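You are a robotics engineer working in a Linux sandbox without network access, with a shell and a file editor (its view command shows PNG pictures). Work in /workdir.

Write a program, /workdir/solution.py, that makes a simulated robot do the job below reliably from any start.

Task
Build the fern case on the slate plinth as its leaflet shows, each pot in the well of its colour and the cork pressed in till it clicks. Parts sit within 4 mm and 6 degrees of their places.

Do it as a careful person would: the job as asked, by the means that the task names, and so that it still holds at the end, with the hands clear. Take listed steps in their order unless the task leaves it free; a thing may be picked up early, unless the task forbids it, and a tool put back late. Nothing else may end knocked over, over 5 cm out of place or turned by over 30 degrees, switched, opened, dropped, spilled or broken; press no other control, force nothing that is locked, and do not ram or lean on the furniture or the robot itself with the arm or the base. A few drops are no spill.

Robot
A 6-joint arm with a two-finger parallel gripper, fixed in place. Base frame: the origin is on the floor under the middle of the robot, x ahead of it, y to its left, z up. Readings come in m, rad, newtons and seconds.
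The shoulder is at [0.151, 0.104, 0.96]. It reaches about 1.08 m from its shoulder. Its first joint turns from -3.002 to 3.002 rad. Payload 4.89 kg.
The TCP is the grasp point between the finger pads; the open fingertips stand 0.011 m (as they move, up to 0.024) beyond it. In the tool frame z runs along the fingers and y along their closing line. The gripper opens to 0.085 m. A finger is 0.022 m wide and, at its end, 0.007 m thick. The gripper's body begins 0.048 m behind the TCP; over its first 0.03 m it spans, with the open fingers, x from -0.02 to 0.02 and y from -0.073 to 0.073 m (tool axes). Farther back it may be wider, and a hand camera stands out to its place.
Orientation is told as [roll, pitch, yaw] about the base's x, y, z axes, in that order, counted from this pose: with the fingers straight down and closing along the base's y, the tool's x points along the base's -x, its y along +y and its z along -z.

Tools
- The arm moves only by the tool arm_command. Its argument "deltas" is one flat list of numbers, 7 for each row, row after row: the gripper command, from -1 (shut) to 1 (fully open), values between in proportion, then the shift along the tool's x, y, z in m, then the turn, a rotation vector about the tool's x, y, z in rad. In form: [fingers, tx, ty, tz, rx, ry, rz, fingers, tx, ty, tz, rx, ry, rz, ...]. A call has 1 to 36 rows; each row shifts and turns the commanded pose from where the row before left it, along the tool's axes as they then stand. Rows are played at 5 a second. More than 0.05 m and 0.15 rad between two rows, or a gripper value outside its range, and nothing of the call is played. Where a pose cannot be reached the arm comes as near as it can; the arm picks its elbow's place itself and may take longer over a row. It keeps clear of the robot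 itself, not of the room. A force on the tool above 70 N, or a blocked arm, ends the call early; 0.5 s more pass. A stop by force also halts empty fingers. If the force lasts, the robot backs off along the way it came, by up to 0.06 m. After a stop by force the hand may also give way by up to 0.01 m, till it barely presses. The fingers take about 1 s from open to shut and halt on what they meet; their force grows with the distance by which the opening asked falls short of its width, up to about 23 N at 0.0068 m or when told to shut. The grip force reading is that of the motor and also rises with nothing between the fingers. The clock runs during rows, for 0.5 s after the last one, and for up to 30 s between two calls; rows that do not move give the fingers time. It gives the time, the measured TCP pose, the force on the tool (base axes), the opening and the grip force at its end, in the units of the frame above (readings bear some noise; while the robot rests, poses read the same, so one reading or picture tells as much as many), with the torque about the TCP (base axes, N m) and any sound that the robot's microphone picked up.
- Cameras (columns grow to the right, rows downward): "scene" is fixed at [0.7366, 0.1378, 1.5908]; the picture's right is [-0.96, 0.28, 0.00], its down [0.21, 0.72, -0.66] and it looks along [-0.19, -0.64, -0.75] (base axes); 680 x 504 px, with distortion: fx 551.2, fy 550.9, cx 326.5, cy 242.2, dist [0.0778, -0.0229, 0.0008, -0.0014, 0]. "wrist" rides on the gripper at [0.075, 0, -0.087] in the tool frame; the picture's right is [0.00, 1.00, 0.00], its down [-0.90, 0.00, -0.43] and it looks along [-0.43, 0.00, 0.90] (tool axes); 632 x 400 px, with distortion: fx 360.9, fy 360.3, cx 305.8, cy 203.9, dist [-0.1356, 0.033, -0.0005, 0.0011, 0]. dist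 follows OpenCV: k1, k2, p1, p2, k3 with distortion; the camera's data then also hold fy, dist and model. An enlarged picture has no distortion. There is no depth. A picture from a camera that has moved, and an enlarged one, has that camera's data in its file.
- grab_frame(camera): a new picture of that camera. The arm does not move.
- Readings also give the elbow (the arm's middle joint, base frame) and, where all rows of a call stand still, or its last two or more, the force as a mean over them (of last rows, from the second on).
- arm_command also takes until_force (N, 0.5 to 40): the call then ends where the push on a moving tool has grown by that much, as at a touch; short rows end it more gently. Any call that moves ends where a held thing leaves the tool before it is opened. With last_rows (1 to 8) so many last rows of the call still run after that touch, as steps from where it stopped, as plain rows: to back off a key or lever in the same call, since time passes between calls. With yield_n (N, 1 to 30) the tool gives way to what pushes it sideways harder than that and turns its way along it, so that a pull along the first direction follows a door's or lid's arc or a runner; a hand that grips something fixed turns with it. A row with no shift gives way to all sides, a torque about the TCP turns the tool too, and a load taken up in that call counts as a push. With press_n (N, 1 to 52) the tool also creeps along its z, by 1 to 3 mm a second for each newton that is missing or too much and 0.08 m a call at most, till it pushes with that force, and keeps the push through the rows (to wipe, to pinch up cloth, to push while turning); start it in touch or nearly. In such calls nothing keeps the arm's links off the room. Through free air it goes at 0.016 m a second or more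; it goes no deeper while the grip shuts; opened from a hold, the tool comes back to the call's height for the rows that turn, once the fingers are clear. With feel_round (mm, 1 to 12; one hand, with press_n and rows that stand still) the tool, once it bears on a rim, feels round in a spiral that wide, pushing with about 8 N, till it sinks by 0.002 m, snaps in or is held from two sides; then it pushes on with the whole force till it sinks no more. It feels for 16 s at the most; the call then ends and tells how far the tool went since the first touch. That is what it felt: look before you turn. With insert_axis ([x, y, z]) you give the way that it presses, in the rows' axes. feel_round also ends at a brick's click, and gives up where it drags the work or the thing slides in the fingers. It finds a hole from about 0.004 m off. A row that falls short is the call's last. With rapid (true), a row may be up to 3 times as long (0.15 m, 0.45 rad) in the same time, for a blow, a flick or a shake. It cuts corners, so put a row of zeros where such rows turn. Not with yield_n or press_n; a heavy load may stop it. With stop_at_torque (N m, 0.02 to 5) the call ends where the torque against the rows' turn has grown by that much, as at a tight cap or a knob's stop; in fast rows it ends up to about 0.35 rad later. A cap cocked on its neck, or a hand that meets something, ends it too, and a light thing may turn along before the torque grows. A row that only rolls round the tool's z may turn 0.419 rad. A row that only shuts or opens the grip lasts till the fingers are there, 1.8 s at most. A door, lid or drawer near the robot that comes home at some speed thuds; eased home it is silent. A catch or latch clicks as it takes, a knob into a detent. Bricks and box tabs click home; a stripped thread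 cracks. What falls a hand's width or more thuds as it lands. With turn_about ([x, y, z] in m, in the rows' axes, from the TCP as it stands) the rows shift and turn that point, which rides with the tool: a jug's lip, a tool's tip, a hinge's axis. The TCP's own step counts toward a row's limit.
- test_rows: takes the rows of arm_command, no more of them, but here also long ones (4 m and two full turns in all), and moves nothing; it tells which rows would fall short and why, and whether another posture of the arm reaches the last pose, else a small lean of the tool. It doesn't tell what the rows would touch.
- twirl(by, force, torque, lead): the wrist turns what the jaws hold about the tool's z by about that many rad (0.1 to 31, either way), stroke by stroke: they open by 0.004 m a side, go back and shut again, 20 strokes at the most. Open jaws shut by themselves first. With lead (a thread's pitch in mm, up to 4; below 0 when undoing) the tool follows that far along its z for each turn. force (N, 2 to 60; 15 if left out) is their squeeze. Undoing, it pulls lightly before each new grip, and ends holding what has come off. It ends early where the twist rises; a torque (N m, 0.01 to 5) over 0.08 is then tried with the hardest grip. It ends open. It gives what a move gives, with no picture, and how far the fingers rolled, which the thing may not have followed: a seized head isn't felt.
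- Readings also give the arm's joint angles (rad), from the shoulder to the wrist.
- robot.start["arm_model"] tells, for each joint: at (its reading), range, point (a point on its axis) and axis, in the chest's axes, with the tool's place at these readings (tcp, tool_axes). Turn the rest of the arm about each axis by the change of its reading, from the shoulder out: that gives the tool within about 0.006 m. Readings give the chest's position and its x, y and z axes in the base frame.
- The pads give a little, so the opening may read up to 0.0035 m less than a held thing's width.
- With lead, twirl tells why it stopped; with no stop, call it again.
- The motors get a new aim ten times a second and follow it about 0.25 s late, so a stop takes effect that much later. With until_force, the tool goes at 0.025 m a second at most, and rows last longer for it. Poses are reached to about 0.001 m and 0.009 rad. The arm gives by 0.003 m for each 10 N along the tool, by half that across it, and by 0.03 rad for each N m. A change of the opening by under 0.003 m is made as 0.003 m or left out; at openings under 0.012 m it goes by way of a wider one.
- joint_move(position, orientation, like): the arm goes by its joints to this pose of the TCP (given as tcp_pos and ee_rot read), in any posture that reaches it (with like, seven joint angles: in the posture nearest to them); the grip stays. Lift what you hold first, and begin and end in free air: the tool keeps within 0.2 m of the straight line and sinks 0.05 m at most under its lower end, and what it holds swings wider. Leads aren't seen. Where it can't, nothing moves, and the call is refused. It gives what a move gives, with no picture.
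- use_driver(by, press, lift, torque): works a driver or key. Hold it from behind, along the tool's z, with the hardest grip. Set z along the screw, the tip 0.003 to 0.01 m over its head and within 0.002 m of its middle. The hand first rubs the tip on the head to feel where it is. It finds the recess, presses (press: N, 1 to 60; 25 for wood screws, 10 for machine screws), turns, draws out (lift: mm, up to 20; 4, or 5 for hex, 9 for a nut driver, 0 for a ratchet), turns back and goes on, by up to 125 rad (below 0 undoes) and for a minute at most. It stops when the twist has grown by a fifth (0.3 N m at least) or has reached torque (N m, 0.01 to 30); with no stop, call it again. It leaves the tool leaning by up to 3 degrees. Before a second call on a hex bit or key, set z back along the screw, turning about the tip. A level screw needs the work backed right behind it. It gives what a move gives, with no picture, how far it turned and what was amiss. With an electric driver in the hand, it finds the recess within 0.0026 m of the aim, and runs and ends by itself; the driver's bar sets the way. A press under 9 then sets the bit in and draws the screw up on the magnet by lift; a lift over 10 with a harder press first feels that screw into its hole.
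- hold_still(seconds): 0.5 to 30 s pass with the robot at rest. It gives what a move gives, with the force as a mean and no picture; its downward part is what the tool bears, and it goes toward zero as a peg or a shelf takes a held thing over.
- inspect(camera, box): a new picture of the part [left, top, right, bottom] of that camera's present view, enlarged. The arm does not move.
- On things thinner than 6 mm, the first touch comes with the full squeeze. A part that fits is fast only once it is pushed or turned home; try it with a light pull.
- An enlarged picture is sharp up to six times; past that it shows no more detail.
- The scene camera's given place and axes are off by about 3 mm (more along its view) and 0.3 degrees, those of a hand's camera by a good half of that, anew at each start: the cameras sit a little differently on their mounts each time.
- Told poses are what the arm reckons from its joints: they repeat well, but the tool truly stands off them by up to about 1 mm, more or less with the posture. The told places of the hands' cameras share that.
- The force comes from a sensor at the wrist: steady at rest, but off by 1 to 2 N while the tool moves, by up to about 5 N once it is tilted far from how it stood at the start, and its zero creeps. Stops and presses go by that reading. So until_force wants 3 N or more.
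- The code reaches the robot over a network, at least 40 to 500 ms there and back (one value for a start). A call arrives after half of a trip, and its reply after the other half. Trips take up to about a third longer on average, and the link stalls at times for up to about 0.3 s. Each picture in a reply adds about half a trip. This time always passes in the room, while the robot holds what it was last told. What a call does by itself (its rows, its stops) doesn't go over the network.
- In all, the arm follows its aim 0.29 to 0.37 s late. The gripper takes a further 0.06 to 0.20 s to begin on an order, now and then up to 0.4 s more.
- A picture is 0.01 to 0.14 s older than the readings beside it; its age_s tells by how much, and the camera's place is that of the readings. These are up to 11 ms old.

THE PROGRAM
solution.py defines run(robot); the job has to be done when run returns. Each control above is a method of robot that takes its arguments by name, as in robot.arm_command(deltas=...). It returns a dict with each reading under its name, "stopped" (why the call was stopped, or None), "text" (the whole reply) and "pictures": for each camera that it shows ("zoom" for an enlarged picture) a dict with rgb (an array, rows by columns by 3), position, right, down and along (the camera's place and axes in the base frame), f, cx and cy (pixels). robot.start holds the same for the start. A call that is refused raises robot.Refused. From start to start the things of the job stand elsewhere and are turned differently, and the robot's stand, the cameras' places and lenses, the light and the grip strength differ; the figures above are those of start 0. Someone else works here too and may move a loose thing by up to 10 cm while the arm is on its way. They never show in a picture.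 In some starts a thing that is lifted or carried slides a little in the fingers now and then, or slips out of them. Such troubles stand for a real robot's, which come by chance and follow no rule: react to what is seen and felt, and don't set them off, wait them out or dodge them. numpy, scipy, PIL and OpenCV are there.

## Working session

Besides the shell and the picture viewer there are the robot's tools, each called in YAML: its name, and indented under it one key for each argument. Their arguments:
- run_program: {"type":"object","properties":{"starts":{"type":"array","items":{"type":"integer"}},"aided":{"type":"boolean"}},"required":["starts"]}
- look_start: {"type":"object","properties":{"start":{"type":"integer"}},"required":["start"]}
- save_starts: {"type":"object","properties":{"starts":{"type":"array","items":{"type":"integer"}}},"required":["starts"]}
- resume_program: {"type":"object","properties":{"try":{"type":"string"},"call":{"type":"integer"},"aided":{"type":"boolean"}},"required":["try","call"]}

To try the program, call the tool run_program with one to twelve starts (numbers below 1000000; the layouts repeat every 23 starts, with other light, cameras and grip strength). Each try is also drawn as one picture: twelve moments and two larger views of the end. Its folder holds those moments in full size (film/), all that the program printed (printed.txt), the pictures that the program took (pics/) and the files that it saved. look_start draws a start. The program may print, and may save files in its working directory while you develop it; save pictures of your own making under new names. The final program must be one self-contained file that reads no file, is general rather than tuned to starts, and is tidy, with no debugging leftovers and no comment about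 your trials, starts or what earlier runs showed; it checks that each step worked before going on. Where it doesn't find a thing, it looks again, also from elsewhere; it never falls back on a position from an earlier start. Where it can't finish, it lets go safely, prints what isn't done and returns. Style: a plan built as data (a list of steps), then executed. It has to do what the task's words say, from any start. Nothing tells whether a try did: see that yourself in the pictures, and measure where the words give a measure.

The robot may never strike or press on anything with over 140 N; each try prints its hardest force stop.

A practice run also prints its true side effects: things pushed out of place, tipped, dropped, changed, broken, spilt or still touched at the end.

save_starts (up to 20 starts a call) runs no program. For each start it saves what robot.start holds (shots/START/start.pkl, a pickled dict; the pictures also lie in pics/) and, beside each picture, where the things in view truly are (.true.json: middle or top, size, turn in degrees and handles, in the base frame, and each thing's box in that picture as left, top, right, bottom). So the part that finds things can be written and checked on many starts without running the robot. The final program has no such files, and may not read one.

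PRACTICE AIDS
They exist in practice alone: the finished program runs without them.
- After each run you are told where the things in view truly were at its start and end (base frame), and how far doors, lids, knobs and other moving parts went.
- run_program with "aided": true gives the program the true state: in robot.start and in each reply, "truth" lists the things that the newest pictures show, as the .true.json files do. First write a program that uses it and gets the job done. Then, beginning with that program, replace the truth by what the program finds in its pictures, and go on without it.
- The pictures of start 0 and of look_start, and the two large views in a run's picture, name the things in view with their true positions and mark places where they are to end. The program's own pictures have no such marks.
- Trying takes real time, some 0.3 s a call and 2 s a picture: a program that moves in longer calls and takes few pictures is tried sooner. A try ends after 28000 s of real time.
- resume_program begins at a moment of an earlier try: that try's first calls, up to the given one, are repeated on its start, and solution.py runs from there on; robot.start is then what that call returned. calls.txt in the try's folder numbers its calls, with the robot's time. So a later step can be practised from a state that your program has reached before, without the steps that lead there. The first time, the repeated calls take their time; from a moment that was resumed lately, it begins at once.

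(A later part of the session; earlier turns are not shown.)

View /workdir/tmp/f.png

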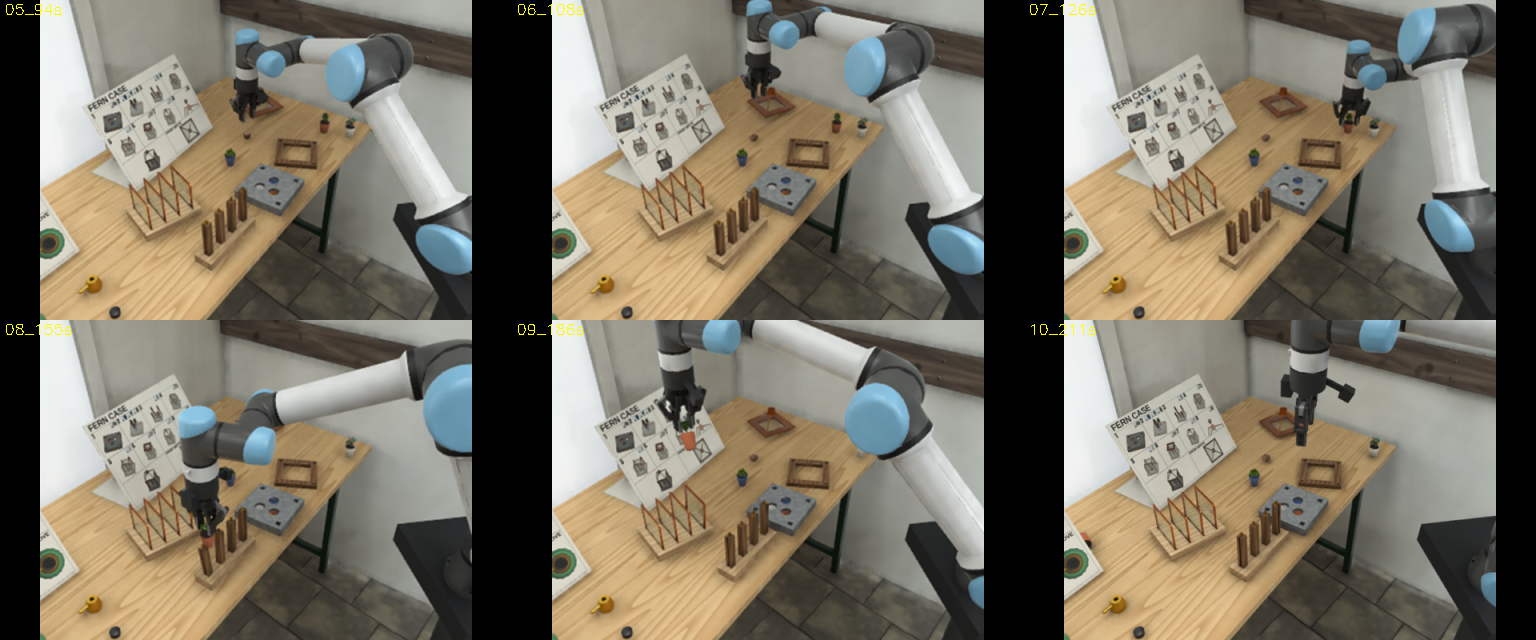

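```bash
cd /workdir && ls && wc -l parts/*.py && cat parts/a_base.py parts/b_shapes.py
```

```text
__pycache__
devlib.py
dv.py
exp.py
fv.py
hooks.py
meas.py
mont.py
parts
pics
rm.py
runs
shots
solution.py
start0
sub.py
sv.py
tmp
  120 parts/a_base.py
  194 parts/b_shapes.py
  177 parts/c_arm.py
  290 parts/d_vision.py
  146 parts/e_detect.py
  288 parts/f_plan.py
   87 parts/g_find.py
  400 parts/h_job.py
 1702 total
"""Builds the fern case on its slate plinth, in the order of its leaflet.

The parts are found by colour in a survey of the table and then measured by fitting their
edges in enlarged pictures. Each part is measured again in the fingers, lined up with its
place, lowered under a force guard and looked at once more after it is let go.
Lengths are in metres, angles in radians, and poses are 4 x 4 matrices.
"""
import contextlib
import functools
import itertools
import math
from dataclasses import dataclass, replace

import cv2
import numpy as np
from scipy.optimize import least_squares
from scipy.spatial import ConvexHull
from scipy.spatial.transform import Rotation

MM = 0.001
DEG = math.pi / 180
QUARTER = math.pi / 2
UP = np.array([0.0, 0.0, 1.0])
FINGERS_DOWN = np.diag([-1.0, 1.0, -1.0, 1.0])


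class Setback(Exception):
    """An attempt failed in a way that another attempt may mend."""


class Stuck(Exception):
    """The job can't go on."""


# ------------------------------------------------------------------------------- poses

def unit(vector):
    return np.asarray(vector, float) / np.linalg.norm(vector)


def wrap(angle, period=2 * math.pi):
    return (angle + period / 2) % period - period / 2


def twist(shift=(0, 0, 0), turn=(0, 0, 0)):
    matrix = np.eye(4)
    matrix[:3, :3] = Rotation.from_rotvec(turn).as_matrix()
    matrix[:3, 3] = shift
    return matrix


def pose(x=0.0, y=0.0, z=0.0, yaw=0.0):
    return twist((x, y, z), (0, 0, yaw))


def inverse(matrix):
    return np.linalg.inv(matrix)


def apply(matrix, points):
    return np.asarray(points, float) @ matrix[:3, :3].T + matrix[:3, 3]


def shifted(matrix, shift):
    return twist(shift) @ matrix


def raised(matrix, height):
    return shifted(matrix, height * UP)


def turned(matrix, turn, about):
    """The pose turned by a rotation vector of the base frame about a point."""
    return twist(about, turn) @ shifted(matrix, -np.asarray(about))


def turn_of(matrix):
    return Rotation.from_matrix(matrix[:3, :3]).as_rotvec()


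def yaw_of(matrix):
    """The turn about the vertical that is left when the tilt is taken out."""
    return math.atan2(matrix[1, 0] - matrix[0, 1], matrix[0, 0] + matrix[1, 1])


def tilt_of(matrix):
    return math.acos(np.clip(matrix[2, 2], -1, 1))


def levelled(matrix):
    return pose(*matrix[:3, 3], yaw_of(matrix))


def gap(a, b):
    """Distance and angle between two poses."""
    return np.linalg.norm(a[:3, 3] - b[:3, 3]), np.linalg.norm(turn_of(inverse(a) @ b))


def between(a, b, share):
    result = a @ twist(turn=share * turn_of(inverse(a) @ b))
    result[:3, 3] = a[:3, 3] + share * (b[:3, 3] - a[:3, 3])
    return result


def frame_of(position, axes):
    """The pose whose x, y and z axes are nearest to the three given directions."""
    matrix = twist(position)
    matrix[:3, :3] = Rotation.from_matrix(np.transpose(axes)).as_matrix()
    return matrix


def pointing(position, direction):
    """A pose whose z axis runs along a direction."""
    z = unit(direction)
    x = unit(np.cross(np.eye(3)[np.argmin(np.abs(z))], z))
    matrix = np.eye(4)
    matrix[:3] = np.transpose([x, np.cross(z, x), z, position])
    return matrix


# ------------------------------------------------- shapes (their measures are millimetres)

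class Solid:
    """A convex body, given by its corners."""

    def __init__(self, corners):
        self.corners = np.array(corners, float) * MM
        self.hull = ConvexHull(self.corners)
        self.planes = np.unique(self.hull.equations.round(7), axis=0)

    def heights(self, points):
        return points @ self.planes[:, :3].T + self.planes[:, 3]

    def distance(self, points):
        return self.heights(points).max(axis=-1)

    def hides(self, points, eye, margin):
        """Whether each line of sight passes through the body, grown by a margin."""
        start = self.heights(points) - margin
        slope = self.heights(eye) - margin - start
        slope[slope == 0] = 1e-12
        crossing = -start / slope
        return np.where(slope < 0, crossing, 0).max(axis=1) < np.where(slope > 0, crossing, 1).min(axis=1)

    def skin(self, spacing):
        """Points all over the surface, about one to each cell of a grid."""
        points = [self.corners]
        for triangle in self.corners[self.hull.simplices]:
            count = math.ceil(np.ptp(triangle, axis=0).max() / spacing * 2)
            a, b = np.triu_indices(count + 1)
            points.append(np.c_[a, b - a, count - b] @ triangle / count)
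        points = np.vstack(points)
        return points[np.unique(np.round(points / spacing), axis=0, return_index=True)[1]]


def block(x, y, z):
    """A box; a single number stands for the range from minus to plus that number."""
    return Solid(list(itertools.product(*[(-side, side) if np.isscalar(side) else side for side in (x, y, z)])))


def circle(radius, z, centre=(0, 0), count=24):
    angles = np.arange(count) * 2 * math.pi / count
    return np.c_[centre[0] + radius * np.cos(angles), centre[1] + radius * np.sin(angles), np.full(count, z)]


def lattice(x, y, z):
    return np.array(list(itertools.product(x, y, z)), float)


def band(half, z):
    """Points along the sides of a square."""
    along = np.linspace(-0.7, 0.7, 5) * half
    return np.vstack([lattice(along, (-half, half), [z]), lattice((-half, half), along, [z])])


def square(half, z, centre=(0, 0)):
    return np.array([(centre[0] + half * x, centre[1] + half * y, z) for x, y in CORNERS])


def drum(low_radius, low, high_radius, high):
    return Solid(np.vstack([circle(low_radius, low, count=12), circle(high_radius, high, count=12)]))


def bars(outer, inner, z):
    """The four sides of a square ring."""
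    return [solid for side in ((inner, outer), (-outer, -inner))
            for solid in (block(side, outer, z), block(outer, side, z))]


def line(a, b):
    """Samples of an edge, each a point and its direction."""
    a, b = np.array(a, float), np.array(b, float)
    count = max(2, round(math.sqrt(np.linalg.norm(b - a)) * 1.5))
    shares = (np.arange(count)[:, None] + 1) / (count + 1)
    return np.c_[(a + shares * (b - a)) * MM, np.tile(unit(b - a), (count, 1))]


def loop(corners):
    return np.vstack([line(a, b) for a, b in zip(corners, np.roll(corners, -1, axis=0))])


def ring(radius, z, centre=(0, 0)):
    count = round(9 * math.sqrt(radius))
    return np.c_[circle(radius, z, centre, count) * MM, circle(1, 0, count=count) @ pose(yaw=QUARTER)[:3, :3].T]


def uprights(corners, low, high):
    return np.vstack([line((x, y, low), (x, y, high)) for x, y, *_ in corners])


def prism(half, low, high):
    return np.vstack([loop(square(half, low)), loop(square(half, high)), uprights(square(half, 0), low, high)])


class Shape:
    """A thing as the cameras see it and as the hand has to avoid it; z is 0 at its foot.

    Solids hide what lies behind them and glass doesn't. Drums are round bodies, whose
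    outline depends on the point of view. A turn by the period leaves the shape the same.
    A blank is the shape without the details that tell its four sides apart.
    """

    def __init__(self, solids=(), edges=(), drums=(), glass=(), period=0.0, blank=None, spacing=6 * MM):
        self.solids = [*solids, *(drum(*measures) for measures in drums)]
        self.fixed_edges, self.drums, self.period, self.blank = list(edges), drums, period, blank
        self.cloud = np.vstack([solid.skin(spacing) for solid in (*self.solids, *glass)])
        self.low, self.high = self.cloud.min(axis=0), self.cloud.max(axis=0)
        self.middle = (self.low + self.high) / 2
        shares = np.array([share for share in itertools.product((-1, -0.5, 0, 0.5, 1), repeat=3)
                           if np.count_nonzero(np.abs(share) == 1) == 2])
        self.halo = self.middle + shares * (self.high - self.middle + 8 * MM)

    def edges(self, eye):
        """The samples of the edges that the shape itself doesn't hide from an eye."""
        edges = list(self.fixed_edges)
        for low_radius, low, high_radius, high in self.drums:
            radius = low_radius + (high_radius - low_radius) * (eye[2] / MM - low) / (high - low)
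            cosine = radius * MM / max(math.hypot(*eye[:2]), MM)
            if abs(cosine) < 0.9:
                for angle in math.atan2(eye[1], eye[0]) + np.array([-1, 1]) * math.acos(cosine):
                    way = np.array([math.cos(angle), math.sin(angle)])
                    edges.append(line((*low_radius * way, low), (*high_radius * way, high)))
        edges = np.vstack(edges)
        for solid in self.solids:
            edges = edges[~solid.hides(edges[:, :3], eye, -0.15 * MM)]
        return edges


CORNERS = ((-1, -1), (1, -1), (1, 1), (-1, 1))
SOCKETS = [(60 * x, 60 * y) for x, y in CORNERS]
WELLS = [(0, -25), (-25, 21), (25, 21)]
PLINTH_TOP, WELL_DEPTH, TENON, POST_BODY, PIN = 30.5, 10, 17, 111.6, 12
POST_TOP = TENON + POST_BODY
FRAME_THICKNESS, SPIGOT, ROOF_TOP, SHANK, CORK_TOP, POT_TOP, PANE_TOP = 16, 8, 80, 10, 25.7, 42.1, 110
STAND_TOP, STAND_FLOOR = 26, 8

PLINTH = Shape(
    [block(80, 80, (0, PLINTH_TOP - 1))],
    [loop(square(80, PLINTH_TOP)), *(loop(square(6.75, PLINTH_TOP - 0.9, socket)) for socket in SOCKETS)],
    period=2 * math.pi)


def post(section, **traits):
    return Shape(
        [block(9, 9, (TENON, POST_TOP)), block(6.5, 6.5, (0, TENON))],
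        [loop([(x, y, POST_TOP) for x, y in section]), uprights(section, TENON, POST_TOP),
         loop(square(9, TENON)), loop(square(6.5, 0)), uprights(square(6.5, 0), 0, TENON),
         ring(1.5, POST_TOP + PIN)],
        drums=[(3.5, POST_TOP, 1.5, POST_TOP + PIN)], **traits)


POST = post([(-9, -9), (9, -9), (9, -2.15), (4.2, -2.15), (4.2, 2.15), (9, 2.15),
             (9, 9), (2.15, 9), (2.15, 4.2), (-2.15, 4.2), (-2.15, 9), (-9, 9)],
            period=2 * math.pi, blank=post(9 * np.array(CORNERS)))

PANE_OUTLINE = [(-52, 0), (52, 0), (55, 3), (55, 107), (52, 110), (-52, 110), (-55, 107), (-55, 3)]
PANE = Shape(
    [block((48, 55), 1.5, (3, 107)), block((-55, -48), 1.5, (3, 107)),
     block(52, 1.5, (0, 7)), block(52, 1.5, (103, 110))],
    [*(loop([(x, y, z) for x, z in outline]) for y in (-1.5, 1.5)
       for outline in (PANE_OUTLINE, [(-48, 7), (48, 7), (48, 103), (-48, 103)])),
     *(line((x, -1.5, z), (x, 1.5, z)) for x, z in PANE_OUTLINE)],
    glass=[block(48, 1.5, (7, 103))], period=math.pi)

FRAME = Shape(
    bars(71, 47.8, (1.2, FRAME_THICKNESS - 1.2)),
    [prism(71, 0, FRAME_THICKNESS), loop(square(47.8, FRAME_THICKNESS - 1.2)), loop(square(47.8, 1.2)),
     *(ring(4.05, FRAME_THICKNESS - 1.2, socket) for socket in SOCKETS)],
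    period=QUARTER)

ROOF = Shape(
    bars(71.9, 43.2, (SPIGOT, SPIGOT + 2.6)),
    [loop(square(71.9, SPIGOT)), loop(square(71.9, SPIGOT + 2.6)), loop(square(43.2, SPIGOT + 2.6)),
     ring(15, ROOF_TOP), ring(9.2, ROOF_TOP)],
    drums=[(15, ROOF_TOP - 11, 15, ROOF_TOP), (17.3, ROOF_TOP - 19, 15.3, ROOF_TOP - 11)],
    glass=[Solid([*square(72, SPIGOT + 2.6), *square(11, ROOF_TOP - 22)]), block(47, 47, (0, SPIGOT))],
    period=QUARTER)

CORK = Shape(
    edges=[ring(12, CORK_TOP), ring(13, CORK_TOP - 1.2), ring(12.6, SHANK), ring(6.8, 0)],
    drums=[(12.7, SHANK, 13, CORK_TOP - 1.2), (7.6, 1, 7.8, SHANK)], spacing=4 * MM)

TALL_POT, LOW_POT = (Shape(
    [drum(8, POT_TOP, 17, POT_TOP + 10), drum(17, POT_TOP + 10, 14, plant_top)],
    [ring(18.5, POT_TOP), ring(16.2, POT_TOP + 0.3), ring(18.5, POT_TOP - 11), ring(13.9, 1.2)],
    drums=[(18.5, POT_TOP - 11, 18.5, POT_TOP), (13.9, 1.2, 16.9, POT_TOP - 11)], spacing=5 * MM)
    for plant_top in (76, 58))

POST_STAND = Shape([block(28, 28, (0, STAND_TOP))])
PANE_STAND = Shape([block(68, 22, (0, STAND_TOP))])
LEAFLET = Shape([block(210, 2, (0, 300))], [loop([(-210, -2, 0), (210, -2, 0), (210, -2, 300), (-210, -2, 300)])],
                period=2 * math.pi, spacing=12 * MM)
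```

```bash
cd /workdir && cat parts/c_arm.py parts/d_vision.py
```

```text
# --------------------------------------------------------------------------------- arm

FULL_OPENING = 85 * MM
REACH_MARGIN = 8 * MM
ROLL_LIMIT = 2.9
MAX_ROWS = 36


def fingertip(opening):
    """How far the fingertips stand beyond the TCP."""
    return 11 * MM + math.sqrt(0.0571 ** 2 - (0.0375 - (FULL_OPENING - opening) / 2) ** 2) - 0.043


@functools.lru_cache(maxsize=None)
def finger_solids(millimetres):
    """The pads, then the rest of the fingers, in the tool's frame at an opening."""
    inner, tip = millimetres / 2, fingertip(millimetres * MM) / MM
    outlines = [
        [(11, inner, tip), (11, inner + 7, tip), (11, inner + 14, tip - 8), (11, inner + 14, tip - 38),
         (11, inner, tip - 38)],
        [(13, inner + 14, tip - 20), (19.5, inner + 32, tip - 40), (19.5, inner + 32, tip - 55),
         (19.5, inner + 2, tip - 55), (19.5, inner + 2, tip - 38)],
        [(19.5, inner + 32, tip - 50), (19.5, inner + 2, tip - 50), (19.5, 0, -72), (19.5, 0, -100),
         (19.5, 68, -100), (19.5, 68, -75)]]
    return [Solid([(x * front, y * side, z) for x, y, z in outline for front in (-1, 1)])
            for outline in outlines for side in (-1, 1)]


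HAND_BODY = [drum(46, -300, 44, -70), block((-64, -30), 22, (-145, -80)), block((35, 98), 18, (-125, -76))]
WRIST_LINK, SIDE_LINK, FOREARM = drum(46, -60, 46, 100), drum(48, -190, 48, 55), drum(48, -40, 62, 392)


class Linkage:
    """What the arm reaches in its present posture, from the robot's own arm model."""

    def __init__(self, start):
        model = start["arm_model"]
        point = np.array(model["point"]) + start["chest position"]
        side = np.array(model["axis"][1])
        tcp = np.array(model["tcp"]) + start["chest position"]
        along = np.array(model["tool_axes"][2])

        def in_plane(vector):
            return np.linalg.norm(vector - (vector @ side) * side)

        self.base = point[0]
        self.upper_arm, self.forearm = in_plane(point[3] - point[1]), in_plane(point[4] - point[3])
        self.hand = (tcp - point[5]) @ along
        centre = tcp - self.hand * along
        self.offset = (centre - self.base) @ side
        self.wrist = in_plane(centre - point[4])

    def bearing(self, point):
        """The angle of the first joint that brings the wrist's centre over a point."""
        x, y = point[:2] - self.base[:2]
        return math.atan2(y, x) - math.asin(min(1.0, self.offset / math.hypot(x, y)))

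    def joints(self, tool):
        """The wrist's centre, its two axes, and the way from the shoulder to the forearm's end."""
        centre = tool[:3, 3] - self.hand * tool[:3, 2]
        bearing = self.bearing(centre)
        side = np.array([-math.sin(bearing), math.cos(bearing), 0.0])
        outward = unit(np.cross(tool[:3, 2], side))
        return centre, side, outward, centre - self.wrist * outward - self.offset * side - self.base

    def slack(self, tool):
        """How much reach is left at a pose of the tool."""
        return self.upper_arm + self.forearm - np.linalg.norm(self.joints(tool)[3])

    def roll(self, tool):
        """The angle of the last joint."""
        outward = self.joints(tool)[2]
        return math.atan2(tool[:3, 0] @ np.cross(outward, tool[:3, 2]), -tool[:3, 0] @ outward)

    def bodies(self, tool):
        """The hand's body and the arm as far as the elbow, as solids with their poses."""
        centre, side, outward, stretch = self.joints(tool)
        length = np.linalg.norm(stretch)
        cosine = (length ** 2 + self.forearm ** 2 - self.upper_arm ** 2) / (2 * length * self.forearm)
        back = twist(turn=side * math.acos(min(1.0, cosine)))[:3, :3] @ -stretch
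        return [*((solid, tool) for solid in HAND_BODY),
                (WRIST_LINK, pointing(centre, -outward)),
                (SIDE_LINK, pointing(centre - self.wrist * outward, side)),
                (FOREARM, pointing(self.base + stretch, back))]

    def within_reach(self, tool, pivot, margin=REACH_MARGIN):
        """The pose leant towards the robot about a point, just as far as the reach asks."""
        if self.slack(tool) >= margin:
            return tool
        axis = np.cross(unit((pivot - self.base) * [1, 1, 0]), UP)
        low, high = 0.0, 1.0
        for _ in range(12):
            lean = (low + high) / 2
            if self.slack(turned(tool, lean * axis, pivot)) >= margin:
                high = lean
            else:
                low = lean
        return turned(tool, high * axis, pivot)

    def swing(self, a, b, carried, shares):
        """Poses between two that keep a carried frame as level as it is at their ends.

        They roll the way round that the last joint allows.
        """
        def parts(tool):
            frame = tool @ carried
            heading = self.bearing(tool[:3, 3] - self.hand * tool[:3, 2]) - self.roll(tool)
            yaw = yaw_of(frame)
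            facing = yaw + yaw_of(inverse(carried) @ FINGERS_DOWN)
            yaw += heading + wrap(facing - heading) - facing
            return np.r_[frame[:3, 3], turn_of(frame @ pose(yaw=-yaw)), yaw]

        mixes = [(1 - share) * parts(a) + share * parts(b) for share in shares]
        return [twist(mix[:3], mix[3:6]) @ pose(yaw=mix[6]) @ inverse(carried) for mix in mixes]


class Arm:
    """Moves the tool and keeps its latest readings, and the aim that the next rows start from."""

    def __init__(self, robot):
        self.robot = robot
        self.linkage = Linkage(robot.start)
        self.command, self.clicked = 1.0, False
        self.read(robot.start)
        self.aim, self.sightings = self.tool, 0

    def read(self, reply):
        self.reply = reply
        self.tool = twist(reply["tcp_pos"], Rotation.from_euler("xyz", reply["ee_rot"]).as_rotvec())
        self.tool = self.tool @ FINGERS_DOWN
        self.opening = reply["grip_width"]
        self.clicked |= any(word in str(reply.get("heard")) for word in ("snap", "click"))

    def locate(self, tool):
        """Takes in the tool's exact pose, which scatters about the aim with the joints' friction."""
        self.sightings += 1
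        self.tool, self.aim = tool, between(self.aim, tool, 1 / min(self.sightings, 3))

    def play(self, rows, **options):
        """Plays rows of shift and turn; tells why they were stopped, if they were."""
        for first in range(0, len(rows), MAX_ROWS):
            deltas = [float(value) for row in rows[first:first + MAX_ROWS]
                      for value in (self.command, *row)]
            self.read(self.robot.arm_command(deltas=deltas, **options))
            if self.reply["stopped"]:
                return self.reply["stopped"]
        return None

    def follow(self, poses, step=40 * MM, pause=1, **options):
        """Takes the tool through the poses in rows of a given length, then pauses for some rows."""
        rows, last = [], self.aim
        for target in poses:
            distance, angle = gap(last, target)
            count = max(1, math.ceil(max(distance / step, angle / 0.14) - 0.01))
            origin = last
            for index in range(1, count + 1):
                ahead = between(origin, target, index / count)
                delta = inverse(last) @ ahead
                rows.append(np.r_[delta[:3, 3], turn_of(delta)])
                last = ahead
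        stopped = self.play(rows + [np.zeros(6)] * pause, **options)
        if stopped or gap(last, self.aim)[0] > 40 * MM:
            self.sightings = 0
        self.aim = self.tool if stopped else last
        return stopped

    def run_up(self, target, pivot):
        """A way to a nearby pose that takes up the joints' friction the same way each time."""
        axes = pose(yaw=self.linkage.bearing(target[:3, 3]))
        start = shifted(turned(target, apply(axes, (0.03, 0, -0.03)), pivot), apply(axes, (0, 2.5 * MM, 9 * MM)))
        return [between(start, target, share) for share in (0, 0.1, 0.5, 0.85, 1)]

    def fingers(self, opening):
        self.command = float(np.clip(2 * opening / FULL_OPENING - 1, -1, 1))
        self.play([np.zeros(6)])


# ------------------------------------------------------------------ pictures and edge fits

EDGE_CONTRAST = 14.0
TRUSTED = 0.42                   # the share of a thing's edges that the pictures have to bear out
MOUNT_SPREAD = np.array([1.7 * MM] * 3 + [0.18 * DEG] * 3)


class View:
    """A picture, the camera's pose, and the parts of the robot that stood before it."""

    def __init__(self, picture, place, hiders=()):
        self.image = picture["rgb"].astype(np.float32)
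        self.size = np.array(self.image.shape[1::-1])
        self.focal = np.array([picture["f"], picture.get("fy", picture["f"])])
        self.centre = np.array([picture["cx"], picture["cy"]])
        self.distortion = picture.get("dist", np.zeros(5))
        self.place, self.hiders = place, list(hiders)
        self.slopes = {}

    @property
    def eye(self):
        return self.place[:3, 3]

    def pixels(self, local):
        """Where points of the camera's frame fall in the picture."""
        x, y = np.clip(local[..., :2] / np.maximum(local[..., 2:], MM), -1.5, 1.5).T
        k1, k2, p1, p2, k3 = self.distortion
        r2 = x * x + y * y
        gain = 1 + r2 * (k1 + r2 * (k2 + r2 * k3))
        bent = [x * gain + 2 * p1 * x * y + p2 * (r2 + 2 * x * x), y * gain + p1 * (r2 + 2 * y * y) + 2 * p2 * x * y]
        return np.transpose(bent) * self.focal + self.centre

    def project(self, points):
        return self.pixels(apply(inverse(self.place), points))

    def sees(self, points, hiders=(), margin=1.5 * MM):
        """Which points lie in the picture with nothing before them."""
        pixels = self.project(points)
        seen = np.all((pixels > 4) & (pixels < self.size - 5), axis=1)
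        for solid, place in (*self.hiders, *hiders):
            back = inverse(place)
            seen[seen] = ~solid.hides(apply(back, points[seen]), apply(back, self.eye), margin)
        return seen

    def slope(self, blur):
        """The colour gradient, squared as a complex number; a step's size is its contrast."""
        if blur not in self.slopes:
            smooth = cv2.GaussianBlur(self.image, (0, 0), blur) * (1.25 * math.hypot(blur, 0.8))
            across, down = (cv2.Sobel(smooth, cv2.CV_32F, *order, ksize=1) for order in ((1, 0), (0, 1)))
            self.slopes[blur] = np.dstack([(across ** 2 - down ** 2).sum(axis=2), 2 * (across * down).sum(axis=2)])
        return self.slopes[blur]


def sample(image, pixels):
    """The image's values at a table of pixel positions."""
    return cv2.remap(image, pixels.astype(np.float32), None, cv2.INTER_LINEAR, borderMode=cv2.BORDER_CONSTANT)


class Trace:
    """The edges of a shape that one view can see, to be matched with those in its picture."""

    def __init__(self, view, shape, place, hiders=()):
        edges = shape.edges(apply(inverse(place), view.eye))
        edges = edges[view.sees(apply(place, edges[:, :3]), hiders)]
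        local = inverse(view.place) @ place
        self.view, self.scale = view, view.focal[0] / max(apply(local, shape.middle)[2], 0.05)
        ahead = view.pixels(apply(local, edges[:, :3] + MM * edges[:, 3:])) - view.pixels(apply(local, edges[:, :3]))
        length = np.linalg.norm(ahead, axis=1)
        long_enough = length > 0.12 * MM * self.scale
        self.points = edges[long_enough, :3]
        self.along = ahead[long_enough] / length[long_enough, None]
        self.normal = self.along[:, ::-1] * [-1, 1]
        x, y = self.normal.T
        self.doubled = np.c_[x * x - y * y, 2 * x * y].astype(np.float32)

    def pixels(self, local):
        return self.view.pixels(apply(local, self.points))

    def agreement(self, pixels, width):
        """For each table row of positions, how many samples lie on an edge that runs their way."""
        slope = sample(self.view.slope(float(np.clip(round(width * self.scale), 1, 4))), pixels)
        size = np.hypot(slope[..., 0], slope[..., 1])
        along = slope[..., 0] * self.doubled[:, 0] + slope[..., 1] * self.doubled[:, 1]
        return (np.maximum(along, 0) ** 2 / (size + 1e-3) / (size + EDGE_CONTRAST ** 2)).sum(axis=1)

    def match(self, pixels, reach):
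        """The offset of the picture's likeliest edge along each sample's normal, and its weight."""
        reach = max(reach * self.scale, 1.2)
        offsets = np.arange(-round(4 * reach), round(4 * reach) + 1) * 0.5
        across = pixels[:, None] + offsets[:, None] * self.normal[:, None]
        slope = sum(sample(self.view.slope(1.0), across + step * self.along[:, None]) for step in (-2, 0, 2)) / 3
        strength = np.sqrt(np.maximum(np.einsum("nok,nk->no", slope, self.doubled), 0))
        before, here, after = strength[:, :-2], strength[:, 1:-1], strength[:, 2:]
        worth = here * (here >= before) * (here > after) * np.exp(-0.5 * (offsets[1:-1] / reach) ** 2)
        best = np.arange(len(pixels)), worth.argmax(axis=1)
        bend = np.minimum(before[best] - 2 * here[best] + after[best], -1e-6)
        offset = offsets[1:-1][best[1]] + np.clip(0.25 * (before[best] - after[best]) / bend, -0.25, 0.25)
        return offset, (worth[best] > 0) * here[best] ** 2 / (here[best] ** 2 + EDGE_CONTRAST ** 2)


class Alignment:
    """Seeks the unknowns that lay traces on the edges in their pictures.

    placings(unknowns) gives each trace's pose in its camera's frame; spread tells how far from
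    zero each unknown is likely to be.
    """

    def __init__(self, traces, placings, spread):
        self.traces, self.placings, self.spread = traces, placings, np.array(spread, float)
        self.free = np.flatnonzero(self.spread)
        self.unknowns = np.zeros(len(spread))
        self.used = [index for index, trace in enumerate(traces) if len(trace.points)]
        self.count = sum(len(trace.points) for trace in traces)

    def pixels(self, unknowns):
        placings = self.placings(unknowns)
        return [self.traces[index].pixels(placings[index]) for index in self.used]

    def linearised(self):
        """Each trace with its pixels, and how they move when a free unknown grows by its spread."""
        pixels = self.pixels(self.unknowns)
        moved = [self.pixels(self.unknowns + 0.01 * step) for step in np.diag(self.spread)[self.free]]
        return [(self.traces[index], pixels[k], np.array([(step[k] - pixels[k]) / 0.01 for step in moved]))
                for k, index in enumerate(self.used)]

    def search(self):
        """Tries many values at random, then fewer and fewer around the best."""
        chance = np.random.default_rng(0)
        terms = self.linearised()
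        best = np.zeros((1, len(self.free)))
        for scatter, count, width in ((1.0, 3000, 0.7 * MM), (0.25, 50, 0.5 * MM), (0.08, 25, 0.3 * MM)):
            trials = best + scatter * chance.normal(size=(count, *best.shape))
            trials = np.vstack([best, trials.reshape(-1, len(self.free))])
            score = sum(trace.agreement(pixels + np.tensordot(trials, slopes, 1), width)
                        for trace, pixels, slopes in terms) / self.count
            best = trials[np.argsort(0.004 * (trials ** 2).sum(axis=1) - score)[:30]]
        self.unknowns[self.free] += best[0] * self.spread[self.free]

    def refine(self, reaches=(0.8 * MM, 0.5 * MM, 0.3 * MM, 0.3 * MM)):
        """Robust least squares on the distances to the matched edges."""
        for reach in reaches:
            rows, offsets, weights, limits = [], [], [], []
            for trace, pixels, slopes in self.linearised():
                offset, weight = trace.match(pixels, reach)
                rows.append(np.einsum("knc,nc->nk", slopes, trace.normal))
                offsets.append(offset)
                weights.append(weight / (1 + (0.2 * MM * trace.scale) ** 2))
                limits.append(np.full(len(offset), max(0.5 * reach * trace.scale, 0.6)))
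            rows, offsets, weights, limits = (np.concatenate(part) for part in (rows, offsets, weights, limits))
            now, step = self.unknowns[self.free] / self.spread[self.free], np.zeros(len(self.free))
            for _ in range(4):
                weighted = rows.T * (weights / (1 + ((offsets - rows @ step) / limits) ** 2))
                step = np.linalg.solve(weighted @ rows + np.eye(len(step)), weighted @ offsets - now)
            self.unknowns[self.free] += step * self.spread[self.free]

    def support(self):
        """The share of the samples that lie on an edge."""
        pixels = self.pixels(self.unknowns)
        return sum(self.traces[index].agreement(pixels[k][None], 0.3 * MM)[0]
                   for k, index in enumerate(self.used)) / self.count


@dataclass
class Fit:
    motion: np.ndarray
    support: float
    count: int


def fit(items, views, spread, pivot, hiders=()):
    """The motion of a rigid group of shapes, each with its pose, that suits the pictures best.

    spread holds the likely shifts and turns along the axes of the pose pivot.
    """
    pairs = [(view, shape, place) for view in views for shape, place in items]
    before = np.array([inverse(view.place) @ pivot for view, _, _ in pairs])
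    after = np.array([inverse(pivot) @ place for _, _, place in pairs])
    unknowns, motion = np.zeros(6), np.eye(4)
    for rough in (True, False):
        traces = []
        for view, shape, place in pairs:
            others = bodies_of((other, motion @ there) for other, there in items if there is not place)
            traces.append(Trace(view, shape, motion @ place, [*hiders, *others]))
        alignment = Alignment(traces, lambda values: before @ twist(values[:3], values[3:]) @ after, spread)
        if alignment.count < 12:
            return Fit(np.eye(4), 0.0, alignment.count)
        alignment.unknowns = unknowns
        if rough:
            alignment.search()
        alignment.refine()
        motion = pivot @ twist(unknowns[:3], unknowns[3:]) @ inverse(pivot)
    return Fit(motion, alignment.support(), alignment.count)


def measure(shape, place, views, spread, pivot, hiders):
    """A fit of one shape that also finds out which way its sides face."""
    if shape.blank is None:
        return fit([(shape, place)], views, spread, pivot, hiders)

    def evidence(there):
        traces = [Trace(view, shape, there, hiders) for view in views]
        return sum(trace.agreement(trace.pixels(inverse(trace.view.place) @ there)[None], 0.3 * MM)[0]
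                   - 0.4 * len(trace.points) for trace in traces if len(trace.points))

    starts = [place @ pose(yaw=yaw) for yaw in np.arange(5) * QUARTER / 5]
    found, start = max(((fit([(shape.blank, start)], views, spread, pivot, hiders), start) for start in starts),
                       key=lambda pair: pair[0].support)
    best = max((found.motion @ start @ pose(yaw=quarters * QUARTER) for quarters in range(4)), key=evidence)
    return Fit(best @ inverse(place), found.support, found.count)


def bodies_of(items):
    return [(solid, place) for shape, place in items for solid in shape.solids]


def place_of(picture):
    return frame_of(picture["position"], [picture["right"], picture["down"], picture["along"]])


class Cameras:
    """Takes pictures, and keeps what has been learnt about the cameras' true poses."""

    def __init__(self, arm):
        self.arm, self.lenses = arm, arm.robot.start["pictures"]
        tool = frame_of(arm.tool[:3, 3], arm.robot.start["arm_model"]["tool_axes"])
        self.mount = self.told_mount = inverse(tool) @ place_of(self.lenses["wrist"])
        self.scene = place_of(self.lenses["scene"])

    def view(self, camera, picture):
        tool = self.arm.tool
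        fingers = [(solid, tool) for solid in finger_solids(round(self.arm.opening / MM))]
        if camera == "wrist":
            return View(picture, tool @ self.mount, fingers)
        return View(picture, self.scene, fingers + self.arm.linkage.bodies(tool))

    def box(self, camera, points):
        """The part of a camera's picture around some points, or None if they lie outside it."""
        lens = self.view(camera, self.lenses[camera])
        pixels = lens.project(points)
        low, high = np.maximum(pixels.min(axis=0) - 10, 0), np.minimum(pixels.max(axis=0) + 10, lens.size)
        if np.any(high - low < 15):
            return None
        half = lens.size / 2 * max(((high - low) / lens.size).max(), 0.2)
        middle = np.clip((low + high) / 2, half, lens.size - half)
        return [int(value) for value in (*(middle - half), *(middle + half))]

    def look(self, camera, points=None):
        """A new view, enlarged around the points if some are given."""
        box = None if points is None else self.box(camera, points)
        if box is None:
            picture = self.arm.robot.grab_frame(camera=camera)["pictures"][camera]
        else:
            picture = self.arm.robot.inspect(camera=camera, box=box)["pictures"]["zoom"]
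        if camera == "wrist":
            self.arm.locate(place_of(picture) @ inverse(self.told_mount))
        return self.view(camera, picture)

    def calibrate_wrist(self, views, plinth):
        """Corrects the wrist camera's mount from views of the plinth; gives the plinth's pose."""
        tools = [view.place @ inverse(self.mount) for view in views]
        for view in views[:1], views:
            plinth = fit([(PLINTH, plinth)], view, (3 * MM, 3 * MM, 2 * MM, 0, 0, 0.03), plinth).motion @ plinth
        guesses = [fit([(PLINTH, plinth)], [view], (2 * MM,) * 3 + (0.004,) * 3, plinth).motion @ plinth
                   for view in views]

        def placings(values):
            mount = self.mount @ twist(values[:3], values[3:6])
            return [inverse(tool @ mount) @ plinth @ pose(*values[6:]) for tool in tools]

        def mismatch(values):
            marks = square(80, PLINTH_TOP) * MM
            return np.r_[values[:6] / MOUNT_SPREAD * 0.15, np.ravel([
                view.pixels(apply(local, marks)) - view.project(apply(guess, marks))
                for view, guess, local in zip(views, guesses, placings(values))])]

        values = least_squares(mismatch, np.zeros(10), x_scale=MM, loss="soft_l1", f_scale=0.5).x
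        if np.abs(mismatch(values)).max() > 6:
            raise Setback("the views of the plinth don't agree")
        plinth, self.mount = plinth @ pose(*values[6:]), self.mount @ twist(values[:3], values[3:6])
        return plinth

    def calibrate_scene(self, view, plinth):
        """Corrects the scene camera's pose from a view of the plinth."""
        for spread, pivot in (((6 * MM, 6 * MM, 0, 0, 0, 0.005), plinth),
                              ((3 * MM, 3 * MM, 5 * MM, 0.005, 0.005, 0.005), view.place)):
            found = fit([(PLINTH, plinth)], [view], spread, pivot)
            if found.support >= TRUSTED:
                self.scene = view.place = inverse(found.motion) @ view.place
```

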